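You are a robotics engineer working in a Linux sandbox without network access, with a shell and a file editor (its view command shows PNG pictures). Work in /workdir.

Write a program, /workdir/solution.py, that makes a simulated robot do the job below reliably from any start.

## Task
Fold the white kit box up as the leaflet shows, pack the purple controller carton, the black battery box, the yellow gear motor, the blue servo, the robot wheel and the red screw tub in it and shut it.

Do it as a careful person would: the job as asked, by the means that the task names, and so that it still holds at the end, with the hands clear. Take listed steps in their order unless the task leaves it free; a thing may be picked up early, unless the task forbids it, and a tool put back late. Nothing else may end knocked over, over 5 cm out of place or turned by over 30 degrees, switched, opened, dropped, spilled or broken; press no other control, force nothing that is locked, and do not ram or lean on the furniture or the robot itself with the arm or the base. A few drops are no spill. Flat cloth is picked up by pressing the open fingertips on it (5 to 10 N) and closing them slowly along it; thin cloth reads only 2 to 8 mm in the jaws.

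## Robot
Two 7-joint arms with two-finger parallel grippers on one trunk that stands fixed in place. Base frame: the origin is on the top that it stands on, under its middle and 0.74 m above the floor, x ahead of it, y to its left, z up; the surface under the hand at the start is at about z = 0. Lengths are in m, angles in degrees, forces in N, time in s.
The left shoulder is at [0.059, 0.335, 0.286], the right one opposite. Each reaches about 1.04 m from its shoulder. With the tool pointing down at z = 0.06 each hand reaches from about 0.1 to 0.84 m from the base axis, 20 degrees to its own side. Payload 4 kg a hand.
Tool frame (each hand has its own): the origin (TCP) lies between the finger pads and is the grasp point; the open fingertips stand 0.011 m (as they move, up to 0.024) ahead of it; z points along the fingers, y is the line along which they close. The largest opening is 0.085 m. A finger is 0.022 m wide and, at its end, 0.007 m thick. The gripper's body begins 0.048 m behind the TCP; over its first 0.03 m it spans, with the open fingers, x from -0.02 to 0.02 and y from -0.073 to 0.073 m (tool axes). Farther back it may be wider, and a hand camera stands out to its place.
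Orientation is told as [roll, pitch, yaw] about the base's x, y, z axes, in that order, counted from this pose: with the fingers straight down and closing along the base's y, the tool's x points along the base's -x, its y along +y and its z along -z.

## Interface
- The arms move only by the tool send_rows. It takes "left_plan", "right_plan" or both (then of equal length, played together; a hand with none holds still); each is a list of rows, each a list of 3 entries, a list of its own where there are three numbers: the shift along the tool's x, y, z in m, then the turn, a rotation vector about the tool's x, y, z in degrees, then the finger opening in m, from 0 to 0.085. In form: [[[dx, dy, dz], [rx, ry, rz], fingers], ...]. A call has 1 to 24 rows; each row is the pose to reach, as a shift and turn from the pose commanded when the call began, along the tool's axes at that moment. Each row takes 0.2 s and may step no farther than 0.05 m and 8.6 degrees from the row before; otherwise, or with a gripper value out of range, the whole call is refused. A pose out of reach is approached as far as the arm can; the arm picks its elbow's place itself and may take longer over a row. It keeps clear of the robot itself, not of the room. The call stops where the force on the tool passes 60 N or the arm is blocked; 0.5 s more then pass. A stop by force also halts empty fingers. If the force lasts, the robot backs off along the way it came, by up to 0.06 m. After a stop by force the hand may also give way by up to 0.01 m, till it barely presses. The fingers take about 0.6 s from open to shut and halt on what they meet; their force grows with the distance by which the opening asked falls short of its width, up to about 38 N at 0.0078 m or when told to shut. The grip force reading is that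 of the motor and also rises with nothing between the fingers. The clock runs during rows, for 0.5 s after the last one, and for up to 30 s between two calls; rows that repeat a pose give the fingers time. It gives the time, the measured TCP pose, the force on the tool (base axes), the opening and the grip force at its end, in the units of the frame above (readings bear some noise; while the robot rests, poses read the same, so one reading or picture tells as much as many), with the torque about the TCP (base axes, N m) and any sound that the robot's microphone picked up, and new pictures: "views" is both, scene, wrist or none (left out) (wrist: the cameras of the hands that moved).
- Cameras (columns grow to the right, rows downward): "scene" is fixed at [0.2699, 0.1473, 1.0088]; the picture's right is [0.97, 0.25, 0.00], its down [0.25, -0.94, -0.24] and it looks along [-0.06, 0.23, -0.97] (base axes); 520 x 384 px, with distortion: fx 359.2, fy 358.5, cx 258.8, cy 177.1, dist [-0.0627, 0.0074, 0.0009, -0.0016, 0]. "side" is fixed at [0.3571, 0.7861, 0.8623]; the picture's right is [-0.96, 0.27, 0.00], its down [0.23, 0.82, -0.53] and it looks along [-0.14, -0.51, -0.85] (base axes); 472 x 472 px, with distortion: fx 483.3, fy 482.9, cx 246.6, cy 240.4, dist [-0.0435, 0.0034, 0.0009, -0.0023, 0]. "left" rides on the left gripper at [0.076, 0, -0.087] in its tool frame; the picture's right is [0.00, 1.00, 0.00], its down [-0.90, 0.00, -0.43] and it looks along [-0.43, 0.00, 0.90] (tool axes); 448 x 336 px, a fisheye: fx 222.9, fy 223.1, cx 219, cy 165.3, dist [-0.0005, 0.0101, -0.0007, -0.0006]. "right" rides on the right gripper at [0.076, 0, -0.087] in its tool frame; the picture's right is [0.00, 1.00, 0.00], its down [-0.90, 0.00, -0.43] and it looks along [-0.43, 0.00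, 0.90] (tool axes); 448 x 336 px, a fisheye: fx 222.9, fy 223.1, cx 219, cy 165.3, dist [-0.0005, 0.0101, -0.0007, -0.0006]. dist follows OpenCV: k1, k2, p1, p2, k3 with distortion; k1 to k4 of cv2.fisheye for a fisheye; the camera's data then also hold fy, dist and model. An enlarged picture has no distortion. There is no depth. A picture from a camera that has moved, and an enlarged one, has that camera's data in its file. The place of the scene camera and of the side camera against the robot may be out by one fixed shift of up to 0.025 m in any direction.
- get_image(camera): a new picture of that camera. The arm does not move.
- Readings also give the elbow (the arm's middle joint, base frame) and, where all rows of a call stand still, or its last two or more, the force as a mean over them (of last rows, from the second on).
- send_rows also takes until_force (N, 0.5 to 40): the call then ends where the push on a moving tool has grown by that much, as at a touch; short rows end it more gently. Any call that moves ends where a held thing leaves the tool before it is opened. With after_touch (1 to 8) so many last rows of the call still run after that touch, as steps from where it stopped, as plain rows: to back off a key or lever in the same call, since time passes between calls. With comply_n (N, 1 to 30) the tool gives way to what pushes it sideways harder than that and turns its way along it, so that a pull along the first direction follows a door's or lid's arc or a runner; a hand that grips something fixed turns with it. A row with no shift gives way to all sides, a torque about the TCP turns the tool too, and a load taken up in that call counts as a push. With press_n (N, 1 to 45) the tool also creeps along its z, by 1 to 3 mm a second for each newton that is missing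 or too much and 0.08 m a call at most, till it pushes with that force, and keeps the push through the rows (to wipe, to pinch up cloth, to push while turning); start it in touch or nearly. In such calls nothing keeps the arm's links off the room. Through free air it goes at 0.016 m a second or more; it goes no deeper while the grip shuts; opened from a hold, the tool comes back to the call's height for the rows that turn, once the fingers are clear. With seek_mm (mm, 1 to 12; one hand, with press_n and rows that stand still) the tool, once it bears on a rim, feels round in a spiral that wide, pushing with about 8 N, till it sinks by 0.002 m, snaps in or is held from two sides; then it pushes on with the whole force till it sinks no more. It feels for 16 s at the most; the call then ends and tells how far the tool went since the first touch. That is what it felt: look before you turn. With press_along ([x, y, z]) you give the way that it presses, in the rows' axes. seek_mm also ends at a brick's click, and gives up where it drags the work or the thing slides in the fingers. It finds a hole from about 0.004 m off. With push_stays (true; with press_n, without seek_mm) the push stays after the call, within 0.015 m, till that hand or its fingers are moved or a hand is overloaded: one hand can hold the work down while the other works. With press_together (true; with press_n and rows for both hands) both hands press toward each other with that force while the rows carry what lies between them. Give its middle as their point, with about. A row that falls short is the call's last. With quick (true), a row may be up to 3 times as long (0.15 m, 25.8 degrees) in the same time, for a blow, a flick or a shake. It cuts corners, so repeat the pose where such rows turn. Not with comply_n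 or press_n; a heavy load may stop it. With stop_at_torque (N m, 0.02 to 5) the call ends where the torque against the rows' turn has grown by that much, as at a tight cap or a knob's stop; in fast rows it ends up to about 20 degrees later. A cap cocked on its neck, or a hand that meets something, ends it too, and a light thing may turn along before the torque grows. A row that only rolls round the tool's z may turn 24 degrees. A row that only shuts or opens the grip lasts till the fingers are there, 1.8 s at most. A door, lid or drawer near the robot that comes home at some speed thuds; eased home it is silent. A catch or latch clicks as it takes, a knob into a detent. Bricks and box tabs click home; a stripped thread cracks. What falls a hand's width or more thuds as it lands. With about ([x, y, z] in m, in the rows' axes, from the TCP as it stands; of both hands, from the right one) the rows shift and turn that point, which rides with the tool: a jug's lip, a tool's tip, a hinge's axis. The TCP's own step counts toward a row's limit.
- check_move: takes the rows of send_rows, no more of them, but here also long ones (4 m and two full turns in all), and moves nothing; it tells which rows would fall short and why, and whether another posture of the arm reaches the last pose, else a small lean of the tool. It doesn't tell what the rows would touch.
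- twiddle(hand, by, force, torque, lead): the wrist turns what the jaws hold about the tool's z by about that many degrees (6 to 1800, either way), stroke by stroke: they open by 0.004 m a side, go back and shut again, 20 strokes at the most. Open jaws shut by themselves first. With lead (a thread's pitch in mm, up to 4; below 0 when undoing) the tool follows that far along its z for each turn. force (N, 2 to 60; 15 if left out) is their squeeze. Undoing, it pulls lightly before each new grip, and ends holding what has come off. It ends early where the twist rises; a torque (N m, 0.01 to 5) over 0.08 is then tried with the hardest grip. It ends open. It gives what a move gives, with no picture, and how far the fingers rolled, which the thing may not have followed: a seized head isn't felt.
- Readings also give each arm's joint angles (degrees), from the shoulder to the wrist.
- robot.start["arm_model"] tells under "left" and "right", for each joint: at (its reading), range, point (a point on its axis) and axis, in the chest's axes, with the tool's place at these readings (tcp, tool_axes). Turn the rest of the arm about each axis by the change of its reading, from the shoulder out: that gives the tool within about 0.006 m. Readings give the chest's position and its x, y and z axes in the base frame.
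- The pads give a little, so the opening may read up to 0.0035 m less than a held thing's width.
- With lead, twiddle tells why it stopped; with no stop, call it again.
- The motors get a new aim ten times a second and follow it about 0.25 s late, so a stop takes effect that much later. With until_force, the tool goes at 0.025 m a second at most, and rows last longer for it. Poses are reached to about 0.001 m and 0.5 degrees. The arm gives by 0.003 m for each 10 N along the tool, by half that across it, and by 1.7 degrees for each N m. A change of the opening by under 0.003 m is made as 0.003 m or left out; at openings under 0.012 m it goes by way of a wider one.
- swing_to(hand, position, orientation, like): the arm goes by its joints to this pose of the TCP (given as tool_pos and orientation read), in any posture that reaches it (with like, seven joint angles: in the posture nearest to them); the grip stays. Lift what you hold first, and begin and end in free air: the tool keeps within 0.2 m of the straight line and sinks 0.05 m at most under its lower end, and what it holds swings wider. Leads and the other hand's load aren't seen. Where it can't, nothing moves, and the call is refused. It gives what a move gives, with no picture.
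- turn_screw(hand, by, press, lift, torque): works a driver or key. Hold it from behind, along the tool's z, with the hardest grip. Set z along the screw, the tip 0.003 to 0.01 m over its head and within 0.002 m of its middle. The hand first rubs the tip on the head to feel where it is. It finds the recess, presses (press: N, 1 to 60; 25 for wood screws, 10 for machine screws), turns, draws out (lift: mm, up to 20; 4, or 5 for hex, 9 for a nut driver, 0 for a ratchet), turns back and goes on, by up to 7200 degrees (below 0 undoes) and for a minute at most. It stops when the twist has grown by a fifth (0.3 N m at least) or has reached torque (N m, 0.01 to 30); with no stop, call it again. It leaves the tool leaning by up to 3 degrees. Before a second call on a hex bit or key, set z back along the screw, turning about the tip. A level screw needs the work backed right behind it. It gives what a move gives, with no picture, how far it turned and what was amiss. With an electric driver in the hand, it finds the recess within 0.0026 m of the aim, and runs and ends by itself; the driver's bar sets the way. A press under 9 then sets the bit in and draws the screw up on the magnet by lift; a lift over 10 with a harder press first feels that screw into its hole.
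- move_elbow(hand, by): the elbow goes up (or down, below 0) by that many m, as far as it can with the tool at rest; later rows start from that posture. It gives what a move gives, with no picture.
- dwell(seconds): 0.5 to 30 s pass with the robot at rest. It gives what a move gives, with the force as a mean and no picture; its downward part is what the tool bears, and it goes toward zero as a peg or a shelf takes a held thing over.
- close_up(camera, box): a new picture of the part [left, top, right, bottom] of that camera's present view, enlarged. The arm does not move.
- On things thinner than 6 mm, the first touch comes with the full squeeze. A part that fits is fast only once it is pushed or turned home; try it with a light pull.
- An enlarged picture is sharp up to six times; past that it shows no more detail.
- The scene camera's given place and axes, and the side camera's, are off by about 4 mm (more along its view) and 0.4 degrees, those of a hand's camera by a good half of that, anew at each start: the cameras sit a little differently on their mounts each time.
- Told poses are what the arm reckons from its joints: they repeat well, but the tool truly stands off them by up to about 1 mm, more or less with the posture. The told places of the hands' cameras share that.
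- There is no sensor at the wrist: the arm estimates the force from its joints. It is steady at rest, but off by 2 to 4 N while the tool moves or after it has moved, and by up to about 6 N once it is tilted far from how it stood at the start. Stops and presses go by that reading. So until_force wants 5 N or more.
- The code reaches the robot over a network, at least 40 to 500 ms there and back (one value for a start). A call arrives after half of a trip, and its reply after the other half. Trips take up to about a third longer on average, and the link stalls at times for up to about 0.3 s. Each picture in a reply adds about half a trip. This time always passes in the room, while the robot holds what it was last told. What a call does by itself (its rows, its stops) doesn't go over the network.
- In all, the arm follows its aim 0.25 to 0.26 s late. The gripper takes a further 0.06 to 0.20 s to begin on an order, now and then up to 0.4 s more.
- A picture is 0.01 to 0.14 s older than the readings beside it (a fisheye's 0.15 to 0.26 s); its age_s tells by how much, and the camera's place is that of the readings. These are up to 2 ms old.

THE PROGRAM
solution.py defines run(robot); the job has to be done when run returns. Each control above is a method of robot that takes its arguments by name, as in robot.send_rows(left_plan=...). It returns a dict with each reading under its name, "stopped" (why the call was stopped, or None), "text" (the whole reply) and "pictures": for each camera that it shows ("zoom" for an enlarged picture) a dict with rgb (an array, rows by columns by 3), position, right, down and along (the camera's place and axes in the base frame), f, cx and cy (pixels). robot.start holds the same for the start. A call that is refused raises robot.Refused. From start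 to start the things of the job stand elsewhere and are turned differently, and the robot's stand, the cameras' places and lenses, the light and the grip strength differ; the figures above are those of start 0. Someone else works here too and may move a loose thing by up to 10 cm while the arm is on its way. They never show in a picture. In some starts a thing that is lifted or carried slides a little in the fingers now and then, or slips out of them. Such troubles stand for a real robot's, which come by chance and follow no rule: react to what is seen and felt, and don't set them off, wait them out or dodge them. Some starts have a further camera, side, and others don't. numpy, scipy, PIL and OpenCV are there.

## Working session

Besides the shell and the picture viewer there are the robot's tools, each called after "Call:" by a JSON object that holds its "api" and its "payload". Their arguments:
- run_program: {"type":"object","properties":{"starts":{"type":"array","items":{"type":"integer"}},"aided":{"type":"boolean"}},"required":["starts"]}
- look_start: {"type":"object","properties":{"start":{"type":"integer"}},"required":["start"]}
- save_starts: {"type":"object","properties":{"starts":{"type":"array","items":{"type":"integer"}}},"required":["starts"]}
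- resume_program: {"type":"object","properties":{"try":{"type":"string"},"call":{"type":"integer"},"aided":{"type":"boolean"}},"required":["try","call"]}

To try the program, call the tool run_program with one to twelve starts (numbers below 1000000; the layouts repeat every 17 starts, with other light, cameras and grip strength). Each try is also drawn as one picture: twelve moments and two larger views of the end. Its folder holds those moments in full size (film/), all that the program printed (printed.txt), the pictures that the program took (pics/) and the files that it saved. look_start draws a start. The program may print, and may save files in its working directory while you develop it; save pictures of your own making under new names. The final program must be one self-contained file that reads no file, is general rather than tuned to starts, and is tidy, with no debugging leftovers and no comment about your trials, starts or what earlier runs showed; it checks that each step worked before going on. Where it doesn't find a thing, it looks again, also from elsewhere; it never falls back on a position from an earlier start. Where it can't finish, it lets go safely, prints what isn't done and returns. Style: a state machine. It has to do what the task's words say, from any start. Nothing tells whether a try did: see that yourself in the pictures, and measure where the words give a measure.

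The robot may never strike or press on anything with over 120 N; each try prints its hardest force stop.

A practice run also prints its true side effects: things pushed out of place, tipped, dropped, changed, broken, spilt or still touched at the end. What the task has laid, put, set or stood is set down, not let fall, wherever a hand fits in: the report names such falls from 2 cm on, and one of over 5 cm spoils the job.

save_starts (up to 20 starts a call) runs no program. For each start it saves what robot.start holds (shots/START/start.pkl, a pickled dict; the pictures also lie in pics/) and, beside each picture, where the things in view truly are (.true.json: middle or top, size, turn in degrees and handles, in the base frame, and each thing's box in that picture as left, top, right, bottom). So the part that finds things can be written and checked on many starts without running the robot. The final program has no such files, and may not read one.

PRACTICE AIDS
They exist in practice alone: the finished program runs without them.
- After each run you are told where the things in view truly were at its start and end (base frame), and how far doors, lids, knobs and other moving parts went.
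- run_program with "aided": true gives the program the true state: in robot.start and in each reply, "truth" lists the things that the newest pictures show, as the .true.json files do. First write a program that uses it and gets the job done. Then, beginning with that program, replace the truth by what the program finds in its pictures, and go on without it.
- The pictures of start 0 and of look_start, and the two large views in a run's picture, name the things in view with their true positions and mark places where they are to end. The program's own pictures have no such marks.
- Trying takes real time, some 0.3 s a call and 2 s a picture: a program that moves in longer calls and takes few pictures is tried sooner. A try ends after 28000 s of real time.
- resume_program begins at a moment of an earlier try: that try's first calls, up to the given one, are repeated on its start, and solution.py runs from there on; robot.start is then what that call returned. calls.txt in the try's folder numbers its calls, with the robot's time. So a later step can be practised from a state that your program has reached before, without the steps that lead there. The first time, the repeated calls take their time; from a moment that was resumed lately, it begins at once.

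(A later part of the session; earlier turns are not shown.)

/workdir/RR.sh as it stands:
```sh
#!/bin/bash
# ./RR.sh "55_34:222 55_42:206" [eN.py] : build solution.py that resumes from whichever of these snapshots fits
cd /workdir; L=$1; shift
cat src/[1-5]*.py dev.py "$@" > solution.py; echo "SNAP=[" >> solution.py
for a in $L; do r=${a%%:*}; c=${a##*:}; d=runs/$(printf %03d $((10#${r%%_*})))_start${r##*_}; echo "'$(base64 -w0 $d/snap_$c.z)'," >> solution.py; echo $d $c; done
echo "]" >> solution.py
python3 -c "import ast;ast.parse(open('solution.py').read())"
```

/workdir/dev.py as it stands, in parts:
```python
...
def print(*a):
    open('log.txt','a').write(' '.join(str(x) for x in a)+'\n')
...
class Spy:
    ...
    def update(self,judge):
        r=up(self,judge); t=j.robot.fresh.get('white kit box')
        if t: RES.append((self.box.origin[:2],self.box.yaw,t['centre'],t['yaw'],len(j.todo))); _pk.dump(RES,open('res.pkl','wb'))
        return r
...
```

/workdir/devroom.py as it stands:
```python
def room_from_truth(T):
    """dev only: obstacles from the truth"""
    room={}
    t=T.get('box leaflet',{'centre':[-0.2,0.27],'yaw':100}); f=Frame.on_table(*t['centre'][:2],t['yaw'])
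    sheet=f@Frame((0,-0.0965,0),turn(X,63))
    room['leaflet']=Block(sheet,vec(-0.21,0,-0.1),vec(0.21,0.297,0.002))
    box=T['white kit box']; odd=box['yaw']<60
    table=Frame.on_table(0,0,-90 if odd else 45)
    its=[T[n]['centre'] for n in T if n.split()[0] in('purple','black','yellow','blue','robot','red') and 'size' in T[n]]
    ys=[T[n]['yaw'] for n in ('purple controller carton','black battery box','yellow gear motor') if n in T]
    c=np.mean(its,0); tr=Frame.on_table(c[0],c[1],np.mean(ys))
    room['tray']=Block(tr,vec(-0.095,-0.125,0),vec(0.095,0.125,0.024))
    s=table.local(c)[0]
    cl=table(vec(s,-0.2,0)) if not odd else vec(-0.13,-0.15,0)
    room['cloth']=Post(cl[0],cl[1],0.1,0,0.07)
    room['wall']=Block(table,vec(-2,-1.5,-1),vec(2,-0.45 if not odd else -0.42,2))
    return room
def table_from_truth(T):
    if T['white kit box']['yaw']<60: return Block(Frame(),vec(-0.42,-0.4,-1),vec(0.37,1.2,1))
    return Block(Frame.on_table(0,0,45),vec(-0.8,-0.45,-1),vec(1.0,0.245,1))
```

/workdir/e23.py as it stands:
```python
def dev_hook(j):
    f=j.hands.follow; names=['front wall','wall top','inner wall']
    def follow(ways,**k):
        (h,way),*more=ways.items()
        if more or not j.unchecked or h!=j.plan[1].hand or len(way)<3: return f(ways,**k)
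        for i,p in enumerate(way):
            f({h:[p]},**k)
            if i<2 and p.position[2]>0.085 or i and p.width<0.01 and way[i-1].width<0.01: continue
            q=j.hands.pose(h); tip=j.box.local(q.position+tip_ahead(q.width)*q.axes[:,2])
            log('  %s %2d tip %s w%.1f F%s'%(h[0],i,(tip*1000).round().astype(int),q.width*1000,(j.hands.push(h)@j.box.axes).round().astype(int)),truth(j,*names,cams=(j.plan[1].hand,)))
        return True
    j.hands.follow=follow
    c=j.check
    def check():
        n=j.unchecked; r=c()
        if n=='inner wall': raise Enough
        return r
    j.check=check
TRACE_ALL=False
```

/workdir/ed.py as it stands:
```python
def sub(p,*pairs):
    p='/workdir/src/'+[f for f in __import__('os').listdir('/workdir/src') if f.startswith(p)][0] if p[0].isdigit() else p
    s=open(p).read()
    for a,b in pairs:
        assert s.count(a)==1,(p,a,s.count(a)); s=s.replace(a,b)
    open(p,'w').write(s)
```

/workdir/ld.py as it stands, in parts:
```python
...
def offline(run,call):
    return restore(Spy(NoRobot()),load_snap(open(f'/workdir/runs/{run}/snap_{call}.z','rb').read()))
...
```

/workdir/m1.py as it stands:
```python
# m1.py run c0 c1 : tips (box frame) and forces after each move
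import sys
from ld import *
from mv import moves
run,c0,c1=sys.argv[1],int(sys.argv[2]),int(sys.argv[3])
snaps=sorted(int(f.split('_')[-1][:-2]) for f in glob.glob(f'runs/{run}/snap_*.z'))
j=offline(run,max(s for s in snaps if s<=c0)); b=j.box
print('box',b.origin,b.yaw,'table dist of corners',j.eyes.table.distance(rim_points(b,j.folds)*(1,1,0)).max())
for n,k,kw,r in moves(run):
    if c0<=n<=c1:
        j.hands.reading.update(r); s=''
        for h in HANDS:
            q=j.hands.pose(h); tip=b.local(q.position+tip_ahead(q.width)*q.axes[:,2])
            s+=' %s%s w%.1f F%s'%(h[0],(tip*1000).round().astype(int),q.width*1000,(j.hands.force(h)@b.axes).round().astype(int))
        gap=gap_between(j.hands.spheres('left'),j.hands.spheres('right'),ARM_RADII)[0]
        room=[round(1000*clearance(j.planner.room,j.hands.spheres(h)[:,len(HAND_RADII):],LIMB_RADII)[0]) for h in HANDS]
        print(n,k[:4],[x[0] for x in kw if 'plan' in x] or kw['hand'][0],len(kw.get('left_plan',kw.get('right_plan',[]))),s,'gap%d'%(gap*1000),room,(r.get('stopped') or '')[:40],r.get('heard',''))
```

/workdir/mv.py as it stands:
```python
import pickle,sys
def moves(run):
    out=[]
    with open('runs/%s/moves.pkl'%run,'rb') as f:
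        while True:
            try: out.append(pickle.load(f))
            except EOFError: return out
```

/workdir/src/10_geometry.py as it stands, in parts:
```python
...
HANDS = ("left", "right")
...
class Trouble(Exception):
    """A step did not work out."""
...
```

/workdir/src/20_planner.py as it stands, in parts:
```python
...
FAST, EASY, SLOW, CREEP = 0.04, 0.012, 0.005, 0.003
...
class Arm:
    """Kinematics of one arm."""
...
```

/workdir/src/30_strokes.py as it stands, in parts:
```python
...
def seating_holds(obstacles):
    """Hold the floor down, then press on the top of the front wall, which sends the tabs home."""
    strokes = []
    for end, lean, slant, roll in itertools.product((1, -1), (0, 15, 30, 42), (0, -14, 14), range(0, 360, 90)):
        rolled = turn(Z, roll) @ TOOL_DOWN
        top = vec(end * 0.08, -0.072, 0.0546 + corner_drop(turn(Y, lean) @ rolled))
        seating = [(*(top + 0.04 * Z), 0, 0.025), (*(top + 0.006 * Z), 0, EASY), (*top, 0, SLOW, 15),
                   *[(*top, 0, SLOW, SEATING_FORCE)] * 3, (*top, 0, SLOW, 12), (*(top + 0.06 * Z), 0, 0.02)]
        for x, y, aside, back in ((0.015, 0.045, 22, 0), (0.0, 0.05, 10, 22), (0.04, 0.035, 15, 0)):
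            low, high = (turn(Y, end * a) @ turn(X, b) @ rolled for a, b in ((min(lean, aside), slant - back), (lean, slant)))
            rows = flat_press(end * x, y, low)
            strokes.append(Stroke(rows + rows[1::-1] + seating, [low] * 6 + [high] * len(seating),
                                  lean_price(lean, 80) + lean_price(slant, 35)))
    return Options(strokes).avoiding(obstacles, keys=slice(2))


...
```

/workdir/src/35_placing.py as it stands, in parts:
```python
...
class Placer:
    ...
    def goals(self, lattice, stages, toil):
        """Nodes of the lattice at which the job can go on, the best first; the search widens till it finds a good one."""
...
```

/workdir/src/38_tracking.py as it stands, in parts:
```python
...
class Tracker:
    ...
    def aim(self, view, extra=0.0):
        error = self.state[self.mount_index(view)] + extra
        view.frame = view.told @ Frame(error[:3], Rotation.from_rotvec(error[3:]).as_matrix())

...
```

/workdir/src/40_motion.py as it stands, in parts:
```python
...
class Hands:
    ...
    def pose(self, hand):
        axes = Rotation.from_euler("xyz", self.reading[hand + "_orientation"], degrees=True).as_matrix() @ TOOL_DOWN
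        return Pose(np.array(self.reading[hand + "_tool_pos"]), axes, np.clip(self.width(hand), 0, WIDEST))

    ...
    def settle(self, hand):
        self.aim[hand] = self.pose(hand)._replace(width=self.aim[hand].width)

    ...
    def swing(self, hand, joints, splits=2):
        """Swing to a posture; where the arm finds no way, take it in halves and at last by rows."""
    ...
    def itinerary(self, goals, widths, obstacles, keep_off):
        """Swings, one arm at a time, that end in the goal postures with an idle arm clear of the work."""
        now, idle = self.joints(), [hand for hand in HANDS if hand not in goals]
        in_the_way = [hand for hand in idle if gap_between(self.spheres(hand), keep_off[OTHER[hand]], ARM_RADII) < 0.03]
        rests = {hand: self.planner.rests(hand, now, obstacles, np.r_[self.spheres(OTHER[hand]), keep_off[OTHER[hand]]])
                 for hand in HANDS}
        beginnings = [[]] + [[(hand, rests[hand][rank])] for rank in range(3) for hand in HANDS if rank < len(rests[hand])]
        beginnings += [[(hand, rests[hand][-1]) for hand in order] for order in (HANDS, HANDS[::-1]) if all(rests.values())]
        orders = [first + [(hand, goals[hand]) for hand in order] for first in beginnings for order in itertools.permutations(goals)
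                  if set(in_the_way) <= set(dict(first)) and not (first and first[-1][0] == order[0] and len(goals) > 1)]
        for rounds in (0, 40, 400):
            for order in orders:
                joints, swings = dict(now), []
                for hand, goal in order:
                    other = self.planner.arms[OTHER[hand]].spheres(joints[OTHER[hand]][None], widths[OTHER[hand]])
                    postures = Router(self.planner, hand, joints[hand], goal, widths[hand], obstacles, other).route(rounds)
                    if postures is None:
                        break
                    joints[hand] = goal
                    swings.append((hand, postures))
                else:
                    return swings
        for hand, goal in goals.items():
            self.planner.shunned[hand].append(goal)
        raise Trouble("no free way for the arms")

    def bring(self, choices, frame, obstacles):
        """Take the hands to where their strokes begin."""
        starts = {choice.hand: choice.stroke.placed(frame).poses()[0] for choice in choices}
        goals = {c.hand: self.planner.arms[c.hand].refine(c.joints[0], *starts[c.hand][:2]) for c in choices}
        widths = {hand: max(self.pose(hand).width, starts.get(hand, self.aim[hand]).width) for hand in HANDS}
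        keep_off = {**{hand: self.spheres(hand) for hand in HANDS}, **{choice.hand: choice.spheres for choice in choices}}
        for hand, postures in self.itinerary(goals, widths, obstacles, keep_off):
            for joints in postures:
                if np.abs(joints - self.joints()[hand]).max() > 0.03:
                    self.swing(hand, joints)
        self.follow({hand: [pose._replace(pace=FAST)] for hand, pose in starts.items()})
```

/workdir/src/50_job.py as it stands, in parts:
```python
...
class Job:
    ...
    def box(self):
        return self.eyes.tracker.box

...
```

```bash
cd /workdir && python3 m1.py 057_start42 236 247; grep "seen box" runs/057_start42/log.txt; python3 m1.py 055_start39 283 289; python3 m1.py 055_start43 284 289;python3 m1.py 055_start46 233 238
```

```text
box [0.2187 0.2076 0.    ] 30.22600505645902 table dist of corners 0.048772892776447585
237 send ['r'] 3  l[15 46  5] w0.0 F[ 2 -1 19] r[-29 -72  17] w6.8 F[-1  1  0] gap43 [213, 132]  
239 send ['r'] 1  l[15 46  5] w0.0 F[ 2 -1 19] r[-29 -72  17] w6.4 F[-1  1  0] gap43 [213, 132]  
240 send ['r'] 1  l[15 46  5] w0.0 F[ 2 -1 19] r[-29 -72  17] w6.4 F[-1  1  0] gap43 [213, 132]  
241 send ['l'] 15  l[ 81 -72  61] w0.0 F[-1  0 14] r[-29 -72  17] w6.4 F[-1  1 -1] gap79 [125, 132]  
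242 send ['l'] 5  l[ 81 -71  59] w0.0 F[ 0 -1 36] r[-29 -72  17] w6.4 F[-1  1 -1] gap78 [124, 132]  
243 send ['r'] 3  l[ 81 -71  59] w0.0 F[ 0 -1 36] r[-29 -72  18] w20.0 F[-1  1 -1] gap77 [124, 132]  
244 send ['l'] 3  l[ 81 -71  60] w0.0 F[ 0 -1 13] r[-29 -71  18] w20.0 F[-1  1 -1] gap79 [125, 132]  
245 send ['r'] 5  l[ 81 -71  60] w0.0 F[-1 -1 14] r[-29 -71 102] w20.0 F[ 1  0 -3] gap81 [125, 122]  
246 send ['l'] 4  l[ 82 -71 121] w0.0 F[ 0 -2  0] r[-29 -71 102] w20.0 F[ 1  0 -3] gap73 [170, 122]  
     rilesc seen box 218,207,30 d0.7 err 0.7,-0.4,0.3 wt=37/8 iw=10/38
     ri seen box 219,208,30 d1.0 err 1.8,-0.1,0.4 wt=40/8 iw=8/38
     lerisc seen box 210,212,32 d0.9 err 0.2,-1.0,-0.7 wt=45/38 iw=64/73 rfe=101/89
box [0.1272 0.1357 0.    ] 69.62861323908608 table dist of corners 0.05770159345660858
283 send ['r'] 6  l[-14  46   2] w0.0 F[-1 -1 21] r[ 30 -72  17] w6.4 F[ 2 -1  0] gap27 [272, 45]  
284 send ['l'] 16  l[-79 -72  57] w0.0 F[ 3  1 17] r[ 30 -72  17] w6.4 F[ 2 -2  0] gap25 [196, 45]  
285 send ['l'] 5  l[-80 -71  54] w0.0 F[ 1  1 34] r[ 30 -72  17] w6.4 F[ 2 -1  0] gap25 [197, 45]  click, click
286 send ['r'] 3  l[-80 -71  54] w0.0 F[ 0  1 34] r[ 30 -72  17] w20.0 F[ 2 -1  0] gap25 [197, 45]  
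287 send ['l'] 3  l[-80 -71  55] w0.0 F[1 0 8] r[ 30 -72  17] w20.0 F[ 2 -1  0] gap26 [196, 45]  
288 send ['r'] 5  l[-80 -71  55] w0.0 F[1 1 8] r[ 30 -71 103] w20.0 F[ 2  2 -1] gap49 [196, 57]  
289 send ['l'] 4  l[-80 -72 117] w0.0 F[2 0 0] r[ 30 -72 102] w20.0 F[ 2  2 -1] gap32 [239, 57]  
box [0.1199 0.1357 0.    ] 70.5327097161527 table dist of corners 0.06188823231124413
284 send ['r'] 6  l[-15  46   1] w0.0 F[-4 -1 18] r[ 31 -70  17] w6.5 F[1 3 1] gap27 [298, 113]  
285 send ['l'] 16  l[-80 -71  57] w0.0 F[ 0  0 11] r[ 31 -72  17] w6.0 F[ 1 -1  0] gap27 [222, 112]  
286 send ['l'] 5  l[-80 -70  57] w0.0 F[-1 -1 35] r[ 31 -72  17] w6.0 F[ 1 -1  0] gap27 [224, 112]  
287 send ['r'] 3  l[-80 -70  55] w0.0 F[-2 -2 32] r[ 31 -72  17] w19.9 F[ 0 -1  0] gap27 [223, 113]  
288 send ['l'] 3  l[-80 -70  56] w0.0 F[-1 -1  8] r[ 31 -72  17] w19.9 F[ 0 -1  0] gap27 [221, 113]  
289 send ['r'] 5  l[-80 -70  56] w0.0 F[-1 -1  8] r[ 31 -71 102] w19.9 F[ 2  0 -1] gap42 [221, 110]  
box [-0.2863 -0.101   0.    ] -145.8281617610107 table dist of corners 0.00019209694333999217
233 send ['l'] 6  l[-59 -71  16] w6.3 F[2 1 6] r[41 36  2] w0.0 F[ 2 -4 23] gap32 [345, 93]  
234 send ['r'] 15  l[-60 -72  16] w6.3 F[1 1 6] r[ 80 -68  59] w0.0 F[ 4  1 11] gap39 [345, 103]  
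235 send ['r'] 6  l[-60 -72  16] w6.3 F[1 0 4] r[ 80 -69  58] w0.0 F[ 3  3 35] gap40 [345, 104]  
236 send ['l'] 3  l[-59 -70  14] w20.4 F[ 1  0 -1] r[ 80 -70  57] w0.0 F[ 3 -1 34] gap40 [345, 104]  click, click
237 send ['r'] 4  l[-59 -70  14] w20.4 F[ 1  0 -1] r[ 80 -69  57] w0.0 F[ 3  0 10] gap40 [345, 103]  
238 send ['l'] 5  l[-60 -70 100] w20.4 F[-1  1  0] r[ 80 -70  57] w0.0 F[ 3  0 10] gap63 [347, 103]  
```

```bash
cd /workdir && python3 - <<'E'
from ed import sub
sub('30',('''    """Hold the floor down, then press on the top of the front wall, which sends the tabs home."""''','''    """Hold the floor down, then press on the inner edge of the front wall's top, which sends the tabs home."""'''),
('itertools.product((1, -1), (0, 15, 30, 42), (0, -14, 14), range(0, 360, 90))','itertools.product((1, -1), (0, 15, 30, 42), (-3, -15), range(0, 360, 90))'),
('for x, y, aside, back in ((0.015, 0.045, 22, 0), (0.0, 0.05, 10, 22), (0.04, 0.035, 15, 0)):','for x, y, aside, back in ((0.015, 0.045, 22, 0), (0.015, 0.045, 22, -14), (0.0, 0.05, 10, 20), (0.04, 0.035, 15, 0)):'))
sub('40',('''        for hand, goal in goals.items():
            self.planner.shunned[hand].append(goal)
        raise Trouble("no free way for the arms")''','''        raise Trouble("no free way for the arms")'''),
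('''        for hand, postures in self.itinerary(goals, widths, obstacles, keep_off):
            for joints in postures:
                if np.abs(joints - self.joints()[hand]).max() > 0.03:
                    self.swing(hand, joints)
        self.follow({hand: [pose._replace(pace=FAST)] for hand, pose in starts.items()})
''','''        try:
            for hand, postures in self.itinerary(goals, widths, obstacles, keep_off):
                for joints in postures:
                    if np.abs(joints - self.joints()[hand]).max() > 0.03:
                        self.swing(hand, joints)
            self.follow({hand: [pose._replace(pace=FAST)] for hand, pose in starts.items()})
        except Trouble:
            for hand, goal in goals.items():
                self.planner.shunned[hand].append(goal)
            raise
'''))
E
cat S.sh; ./RR.sh "55_42:206" e23.py; (./S.sh 13 5 12 > /dev/null 2>&1 &)
```

```text
#!/bin/bash
# S.sh layouts... : sim in the background on both cores -> o1.txt
cd /workdir; : > o1.txt; printf '%s\n' "$@" | xargs -P2 -I{} sh -c 'timeout 900 python3 sim.py {} 2>&1 | tail -4 >> o1.txt'; sort -n o1.txt
runs/055_start42 206
```

Call:
{"api": "resume_program", "payload": {"try": "055_start42", "call": 206, "aided": true}}

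```text
start 42: the program ran to its end; ended at 508 s after 45 calls; force stops 0; side effects: none; picture: runs/058_start42/film.png
truly, at the start (base frame, m): white kit box middle [0.221, 0.224, 0.001], turned 140.0 degrees; purple controller carton middle [0.465, 0.456, 0.013], turned -147.0 degrees; white kit box inside top [0.22, 0.223, 0.002], turned 140.0 degrees; black battery box middle [0.39, 0.41, 0.013], turned -150.0 degrees; yellow gear motor middle [0.425, 0.521, 0.014], turned -146.0 degrees; blue servo middle [0.352, 0.473, 0.012], turned -149.0 degrees; robot wheel middle [0.386, 0.585, 0.013], turned -145.0 degrees; red screw tub middle [0.311, 0.539, 0.014], turned -148.0 degrees; box leaflet middle [0.375, -0.018, 0.133], turned -135.0 degrees; goods tray middle [0.388, 0.498, 0.005], turned -148.0 degrees; white kit box left side middle [0.318, 0.141, 0.001], turned to 0.0 degrees (shut 90.0, open 0.0); white kit box left back ear middle [0.253, 0.065, 0.001], turned to 0.0 degrees (shut 90.0, open 0.0); white kit box left front ear middle [0.384, 0.219, 0.001], turned to -0.0 degrees (shut 90.0, open 0.0); white kit box left lid wing middle [0.18, -0.007, 0.001], turned to 0.0 degrees (shut 90.0, open 0.0); white kit box back wall middle [0.155, 0.146, 0.001], turned to -0.0 degrees (shut 90.0, open 0.0); white kit box front wall middle [0.286, 0.301, 0.001], turned to -0.0 degrees (shut 90.0, open 0.0)
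truly, at the end (base frame, m): white kit box middle [0.212, 0.206, 0.001], turned 33.0 degrees; purple controller carton middle [0.465, 0.456, 0.013], turned -147.0 degrees; white kit box inside top [0.211, 0.207, 0.002], turned 33.0 degrees; black battery box middle [0.39, 0.41, 0.013], turned -150.0 degrees; yellow gear motor middle [0.425, 0.521, 0.014], turned -146.0 degrees; blue servo middle [0.352, 0.473, 0.012], turned -149.0 degrees; robot wheel middle [0.386, 0.585, 0.013], turned -145.0 degrees; red screw tub middle [0.311, 0.539, 0.014], turned -148.0 degrees; white kit box inner wall middle [0.257, 0.137, 0.056], turned to 72.2 degrees (shut 90.0, open 0.0); white kit box wall top middle [0.271, 0.116, 0.045], turned to 38.2 degrees (shut 90.0, open 0.0); white kit box left front ear middle [0.191, 0.105, 0.029], turned to 88.5 degrees (shut 90.0, open 0.0); white kit box front wall middle [0.262, 0.13, 0.022], turned to 52.0 degrees (shut 90.0, open 0.0); white kit box right front ear middle [0.313, 0.185, 0.028], turned to 88.6 degrees (shut 90.0, open 0.0); white kit box left side middle [0.127, 0.15, 0.028], turned to 87.4 degrees (shut 90.0, open 0.0); white kit box right side middle [0.297, 0.262, 0.028], turned to 87.6 degrees (shut 90.0, open 0.0); white kit box left back ear middle [0.111, 0.225, 0.029], turned to 92.8 degrees (shut 90.0, open 0.0)
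truly, parts that move: white kit box left side turns from 90 (shut) to 0 (open) degrees: 0 at the start, 0 to 88.8 on the way, 87.4 at the end; white kit box left back ear turns from 90 (shut) to 0 (open) degrees: 0 at the start, 0 to 93.1 on the way, 92.8 at the end; white kit box left front ear turns from 90 (shut) to 0 (open) degrees: -0 at the start, -0 to 92 on the way, 88.5 at the end; white kit box left lid wing turns from 90 (shut) to 0 (open) degrees: 0 at the start, 0 to 0 on the way, 0 at the end; white kit box back wall turns from 90 (shut) to 0 (open) degrees: -0 at the start, -0.1 to 0.2 on the way, 0.2 at the end; white kit box front wall turns from 90 (shut) to 0 (open) degrees: -0 at the start, -0 to 90.6 on the way, 52 at the end; white kit box right side turns from 90 (shut) to 0 (open) degrees: 87.7 at the start, 87.6 to 88.8 on the way, 87.6 at the end; white kit box right back ear turns from 90 (shut) to 0 (open) degrees: 95.1 at the start, 94.9 to 95.1 on the way, 94.9 at the end
```

```bash
cd /workdir; for d in $(ls runs | grep -v sim | tail -1); do echo "# $d"; cut -c1-200 runs/$d/log.txt | grep -v "seen box"; done; cut -c1-900 o1.txt
```

```text
# 058_start42
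FOLD inner wall t=456 call=206 m10 r z[0.2 0. ] x[-1.  0.] @[ -30 -120] | l z[-0.4  0.2] x[ 0.9 -0. ] @[15 45]
LOCK inner wall t=471 call=214 
  r  2 tip [ -30 -121   75] w28.4 F[1 1 0] fw=56 wt=11 iw=46 box -1.9,0.1,-0.4 t0
  r  3 tip [ -30 -100   75] w50.0 F[1 0 0] fw=77 wt=13 iw=51 box -1.9,0.1,-0.4 t0
  r  4 tip [-30 -87  71] w64.4 F[ 1  1 -3] fw=85 wt=14 iw=55 box -1.9,0.1,-0.4 t0
  r  5 tip [-29 -77  59] w65.6 F[-1  1 -3] fw=80 wt=16 iw=64 box -1.9,0.1,-0.4 t0
  r  6 tip [-30 -72  49] w64.8 F[ 0 -1 -1] fw=84 wt=20 iw=82 box -1.9,0.1,-0.4 t0
  r  7 tip [-31 -65  47] w48.0 F[ 2  1 -1] fw=90 wt=20 iw=93 box -1.9,0.1,-0.4 t0
  r  0 tip [-31 -59  47] w39.2 F[1 0 0] fw=91 wt=18 iw=97 box -1.9,0.1,-0.4 t0
  r  1 tip [-30 -62  25] w36.0 F[0 0 1] fw=90 wt=18 iw=122 box -1.9,0.1,-0.4 t0
  r  2 tip [-30 -65  20] w26.0 F[ 1  0 -3] fw=90 wt=26 iw=127 box -1.9,0.1,-0.4 t0
  r  3 tip [-30 -69  17] w14.0 F[0 0 1] fw=90 wt=40 iw=127 box -1.9,0.1,-0.4 t0
  r  4 tip [-30 -73  16] w6.0 F[ 0 -1  2] fw=90 wt=53 iw=126 box -1.9,0.1,-0.4 t0
   stopped send_rows stopped in row 1 (right hand): the held thing left the tool; the commanded pose is now the measured one
CHECK inner wall t=506 call=247 
   -> FAILED fw=52/? wt=52/? iw=57/? pinch None moved 6,3 rfe:99>88 votes [-8912     0 -3112 -9442]
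ENOUGH
13 0 OK t=880 cpu=85 [15,15,112 1s] ls:r15 [9,8,127 2s] rs:r10 lfe:l11 [17,13,123 11s] lbe:r19 rfe:r13 rbe:r11 fw:l11 [16,12,63 10s] iw:r5 lw:l15 [18,17,94 3s] rw:l11 [25,17,89 5s] tf:r14 [24,18,93 4s] bw:r11 + + + + + + [5,15,88 2s] ld:l7 
```

```bash
cd /workdir && python3 m1.py 058_start42 240 248; python3 - <<'E'
from ld import *
from mv import moves
j=offline('058_start42',206)
for n,k,kw,r in moves('058_start42'):
    if n in (242,243):
        j.hands.reading.update(r); print((j.box.axes.T@j.hands.pose('left').axes).round(2), r['left_ft_torque'])
E
ls runs/058_start42/film; grep "seen box" runs/058_start42/log.txt
```

```text
box [0.2187 0.2076 0.    ] 30.22600505645902 table dist of corners 0.048772892776447585
240 send ['r'] 1  l[15 46  6] w0.0 F[ 1 -1  4] r[-28 -72  16] w6.0 F[ 0 -2 -1] gap48 [229, 132]  
241 send ['r'] 1  l[15 46  6] w0.0 F[ 1 -1  4] r[-28 -72  17] w6.0 F[ 0 -2 -1] gap48 [229, 132]  
242 send ['l'] 15  l[ 82 -71  62] w0.0 F[ 1 -1  2] r[-29 -72  17] w6.0 F[ 2  0 -1] gap79 [207, 131]  
243 send ['l'] 4  l[ 82 -71  61] w0.0 F[ 3 -1 23] r[-29 -72  16] w6.0 F[ 1  0 -1] gap79 [209, 132]  
244 send ['r'] 3  l[ 82 -71  60] w0.0 F[ 2 -1 21] r[-28 -72  18] w20.0 F[ 0  0 -1] gap78 [208, 132]  
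245 send ['l'] 2  l[ 81 -71  62] w0.0 F[0 0 0] r[-28 -71  18] w20.0 F[0 0 0] gap78 [208, 132]  
246 send ['r'] 5  l[ 81 -71  63] w0.0 F[-1 -1  2] r[-28 -71 103] w20.0 F[ 1 -1 -3] gap78 [208, 122]  
247 send ['l'] 4  l[ 82 -72 127] w0.0 F[ 1 -2 -1] r[-28 -71 102] w20.0 F[ 1 -1 -2] gap72 [246, 122]  
[[ 0.87  0.03 -0.5 ]
 [ 0.   -1.   -0.05]
 [-0.5   0.05 -0.86]] [-0.06, 0.26, -0.13]
[[ 0.87  0.03 -0.5 ]
 [-0.   -1.   -0.06]
 [-0.5   0.05 -0.87]] [-0.08, 0.26, -0.12]
00_456s.png
01_456s.png
02_456s.png
03_456s.png
04_469s.png
05_469s.png
06_494s.png
07_494s.png
08_507s.png
09_507s.png
10_508s.png
11_508s.png
     rilesc seen box 218,207,30 d0.7 err 0.8,-0.5,0.3 wt=36/8 iw=11/38
     ri seen box 219,208,30 d1.0 err 1.9,-0.1,0.4 wt=40/8 iw=8/38
     lerisc seen box 213,205,33 d0.9 err 0.4,-1.3,0.2 wt=52/38 iw=57/72 rfe=101/89
```

```bash
cd /workdir && python3 - <<'E'
from ed import sub
sub('40',('''            for hand in ways:
                self.settle(hand)
            if may_stop and not short:
                return False
            if "left the tool" not in stop:
                raise Trouble(stop or "a pose is out of reach")
''','''            idle = {hand: [self.aim[hand]] for hand in HANDS if hand not in ways}
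            for hand in HANDS if stop else ways:
                self.settle(hand)
            if may_stop and not short:
                return False
            if "left the tool" not in stop:
                raise Trouble(stop or "a pose is out of reach")
            self.follow(idle)
'''),
('''        """Take the hands through their lists of poses together; True unless the robot stopped on the way."""''',
'''        """Take the hands through their lists of poses together; True unless the robot stopped on the way.

        A stop also ends the other hand's push, so that is taken up again where the way goes on."""'''))
E
./RR.sh "55_42:206" e23.py
```

```text
runs/055_start42 206
```

Call:
{"api": "resume_program", "payload": {"try": "055_start42", "call": 206, "aided": true}}

```text
start 42: the program ran to its end; ended at 508 s after 43 calls; force stops 0; side effects: none; picture: runs/059_start42/film.png
truly, at the start (base frame, m): white kit box middle [0.221, 0.224, 0.001], turned 140.0 degrees; purple controller carton middle [0.465, 0.456, 0.013], turned -147.0 degrees; white kit box inside top [0.22, 0.223, 0.002], turned 140.0 degrees; black battery box middle [0.39, 0.41, 0.013], turned -150.0 degrees; yellow gear motor middle [0.425, 0.521, 0.014], turned -146.0 degrees; blue servo middle [0.352, 0.473, 0.012], turned -149.0 degrees; robot wheel middle [0.386, 0.585, 0.013], turned -145.0 degrees; red screw tub middle [0.311, 0.539, 0.014], turned -148.0 degrees; box leaflet middle [0.375, -0.018, 0.133], turned -135.0 degrees; goods tray middle [0.388, 0.498, 0.005], turned -148.0 degrees; white kit box left side middle [0.318, 0.141, 0.001], turned to 0.0 degrees (shut 90.0, open 0.0); white kit box left back ear middle [0.253, 0.065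, 0.001], turned to 0.0 degrees (shut 90.0, open 0.0); white kit box left front ear middle [0.384, 0.219, 0.001], turned to -0.0 degrees (shut 90.0, open 0.0); white kit box left lid wing middle [0.18, -0.007, 0.001], turned to 0.0 degrees (shut 90.0, open 0.0); white kit box back wall middle [0.155, 0.146, 0.001], turned to -0.0 degrees (shut 90.0, open 0.0); white kit box front wall middle [0.286, 0.301, 0.001], turned to -0.0 degrees (shut 90.0, open 0.0)
truly, at the end (base frame, m): white kit box middle [0.217, 0.208, 0.001], turned 30.0 degrees; purple controller carton middle [0.465, 0.456, 0.013], turned -147.0 degrees; white kit box inside top [0.217, 0.209, 0.002], turned 30.0 degrees; black battery box middle [0.39, 0.41, 0.013], turned -150.0 degrees; yellow gear motor middle [0.425, 0.521, 0.014], turned -146.0 degrees; blue servo middle [0.352, 0.473, 0.012], turned -149.0 degrees; robot wheel middle [0.386, 0.585, 0.013], turned -145.0 degrees; red screw tub middle [0.311, 0.539, 0.014], turned -148.0 degrees; white kit box wall top middle [0.254, 0.146, 0.054], turned to 88.0 degrees (shut 90.0, open 0.0); white kit box inner wall middle [0.252, 0.148, 0.028], turned to 91.2 degrees (shut 90.0, open 0.0); white kit box front wall middle [0.255, 0.144, 0.028], turned to 89.5 degrees (shut 90.0, open 0.0); white kit box left front ear middle [0.191, 0.109, 0.028], turned to 89.6 degrees (shut 90.0, open 0.0); white kit box right front ear middle [0.316, 0.182, 0.028], turned to 89.6 degrees (shut 90.0, open 0.0); white kit box right side middle [0.305, 0.259, 0.028], turned to 89.2 degrees (shut 90.0, open 0.0); white kit box left side middle [0.13, 0.157, 0.028], turned to 89.2 degrees (shut 90.0, open 0.0); white kit box left back ear middle [0.119,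 0.233, 0.028], turned to 93.1 degrees (shut 90.0, open 0.0)
truly, parts that move: white kit box left side turns from 90 (shut) to 0 (open) degrees: 0 at the start, 0 to 89.2 on the way, 89.2 at the end; white kit box left back ear turns from 90 (shut) to 0 (open) degrees: 0 at the start, 0 to 93.1 on the way, 93.1 at the end; white kit box left front ear turns from 90 (shut) to 0 (open) degrees: -0 at the start, -0 to 92 on the way, 89.6 at the end; white kit box left lid wing turns from 90 (shut) to 0 (open) degrees: 0 at the start, 0 to 0 on the way, 0 at the end; white kit box back wall turns from 90 (shut) to 0 (open) degrees: -0 at the start, -0.1 to 0.1 on the way, 0.1 at the end; white kit box front wall turns from 90 (shut) to 0 (open) degrees: -0 at the start, -0 to 90.6 on the way, 89.5 at the end; white kit box right side turns from 90 (shut) to 0 (open) degrees: 87.7 at the start, 87.6 to 89.2 on the way, 89.2 at the end; white kit box right back ear turns from 90 (shut) to 0 (open) degrees: 95.1 at the start, 95.1 to 95.1 on the way, 95.1 at the end
```

```bash
cd /workdir; for d in $(ls runs | grep -v sim | tail -1); do echo "# $d"; cut -c1-200 runs/$d/log.txt | grep -v "seen box" | tail -6; python3 m1.py $d 238 250; done; cut -c1-900 o1.txt
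```

```text
# 059_start42
  r  3 tip [-31 -68  17] w15.2 F[ 2 -1  0] fw=90 wt=38 iw=127 box -1.6,0.1,-0.3 t0
  r  4 tip [-31 -72  17] w6.4 F[2 0 0] fw=90 wt=54 iw=125 box -1.6,0.1,-0.3 t0
   sound click, click
CHECK inner wall t=507 call=246 
   -> OK fw=92/90 wt=90/88 iw=90/91 pinch None moved 1,0 rfe:99>89 votes [-21817 -12736  -8307      0]
ENOUGH
box [0.2187 0.2076 0.    ] 30.22600505645902 table dist of corners 0.048772892776447585
239 send ['r'] 1  l[15 45  5] w0.0 F[ 2 -2 20] r[-30 -72  17] w6.4 F[ 0  2 -1] gap48 [227, 132]  
240 send ['r'] 1  l[15 45  5] w0.0 F[ 2 -2 20] r[-30 -72  17] w6.4 F[ 0  2 -1] gap48 [227, 132]  
241 send ['l'] 15  l[ 82 -72  61] w0.0 F[ 1  0 17] r[-30 -72  17] w6.4 F[ 0  1 -1] gap80 [206, 132]  
242 send ['l'] 4  l[ 82 -71  59] w0.0 F[ 2  0 36] r[-30 -72  17] w6.4 F[ 0  2 -2] gap79 [207, 132]  click, click
243 send ['r'] 3  l[ 82 -71  59] w0.0 F[ 2 -1 35] r[-30 -72  17] w20.0 F[-1  1 -2] gap78 [207, 131]  
244 send ['l'] 2  l[ 82 -70  59] w0.0 F[ 1 -1 11] r[-30 -72  17] w20.0 F[ 0  1 -2] gap78 [206, 131]  
245 send ['r'] 5  l[ 82 -71  59] w0.0 F[ 1 -1 11] r[-29 -72 102] w20.0 F[ 0 -1 -1] gap78 [206, 122]  
246 send ['l'] 4  l[ 82 -71 120] w0.0 F[ 1  0 -1] r[-29 -72 102] w20.0 F[ 0 -1 -1] gap71 [240, 123]  
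13 0 OK t=880 cpu=85 [15,15,112 1s] ls:r15 [9,8,127 2s] rs:r10 lfe:l11 [17,13,123 11s] lbe:r19 rfe:r13 rbe:r11 fw:l11 [16,12,63 10s] iw:r5 lw:l15 [18,17,94 3s] rw:l11 [25,17,89 5s] tf:r14 [24,18,93 4s] bw:r11 + + + + + + [5,15,88 2s] ld:l7 
5 0 OK t=942 cpu=110 [13,14,125 1s] ls:l5 [9,9,125 1s] rs:r4 [14,15,131 8s] lfe:l21 rbe:r8 [15,12,121 3s] rfe:l8 [15,15,132 1s] [13,17,132 1s] lbe:r0 [12,14,132 9s] fw:r8 [13,13,73 7s] iw:r7 lw:l10 [18,15,87 2s] tf:l9 [16,13,82 2s] [18,14,86 2s] [16,13,81 2s] rw:l0 [-2,17,81 3s] bw:l2 + + + + + [-2,16,81 3s] + ld:l12 
12 0 OK t=866 cpu=122 [12,15,123 1s] ls:r7 [10,9,123 0s] [none] rs:r0 [11,14,109 5s] rbe:l14 [11,15,120 5s] lfe:l17 [12,12,110 3s] rfe:r8 [13,15,130 1s] [12,16,135 1s] lbe:r5 [9,16,80 10s] fw:r15 [11,14,75 9s] iw:r6 lw:l13 [18,15,90 6s] rw:l10 [21,16,89 5s] tf:l9 [19,16,89 3s] bw:r2 + + + + + + [6,16,88 2s] ld:l4 {'back of the room bw rows': -4}
```

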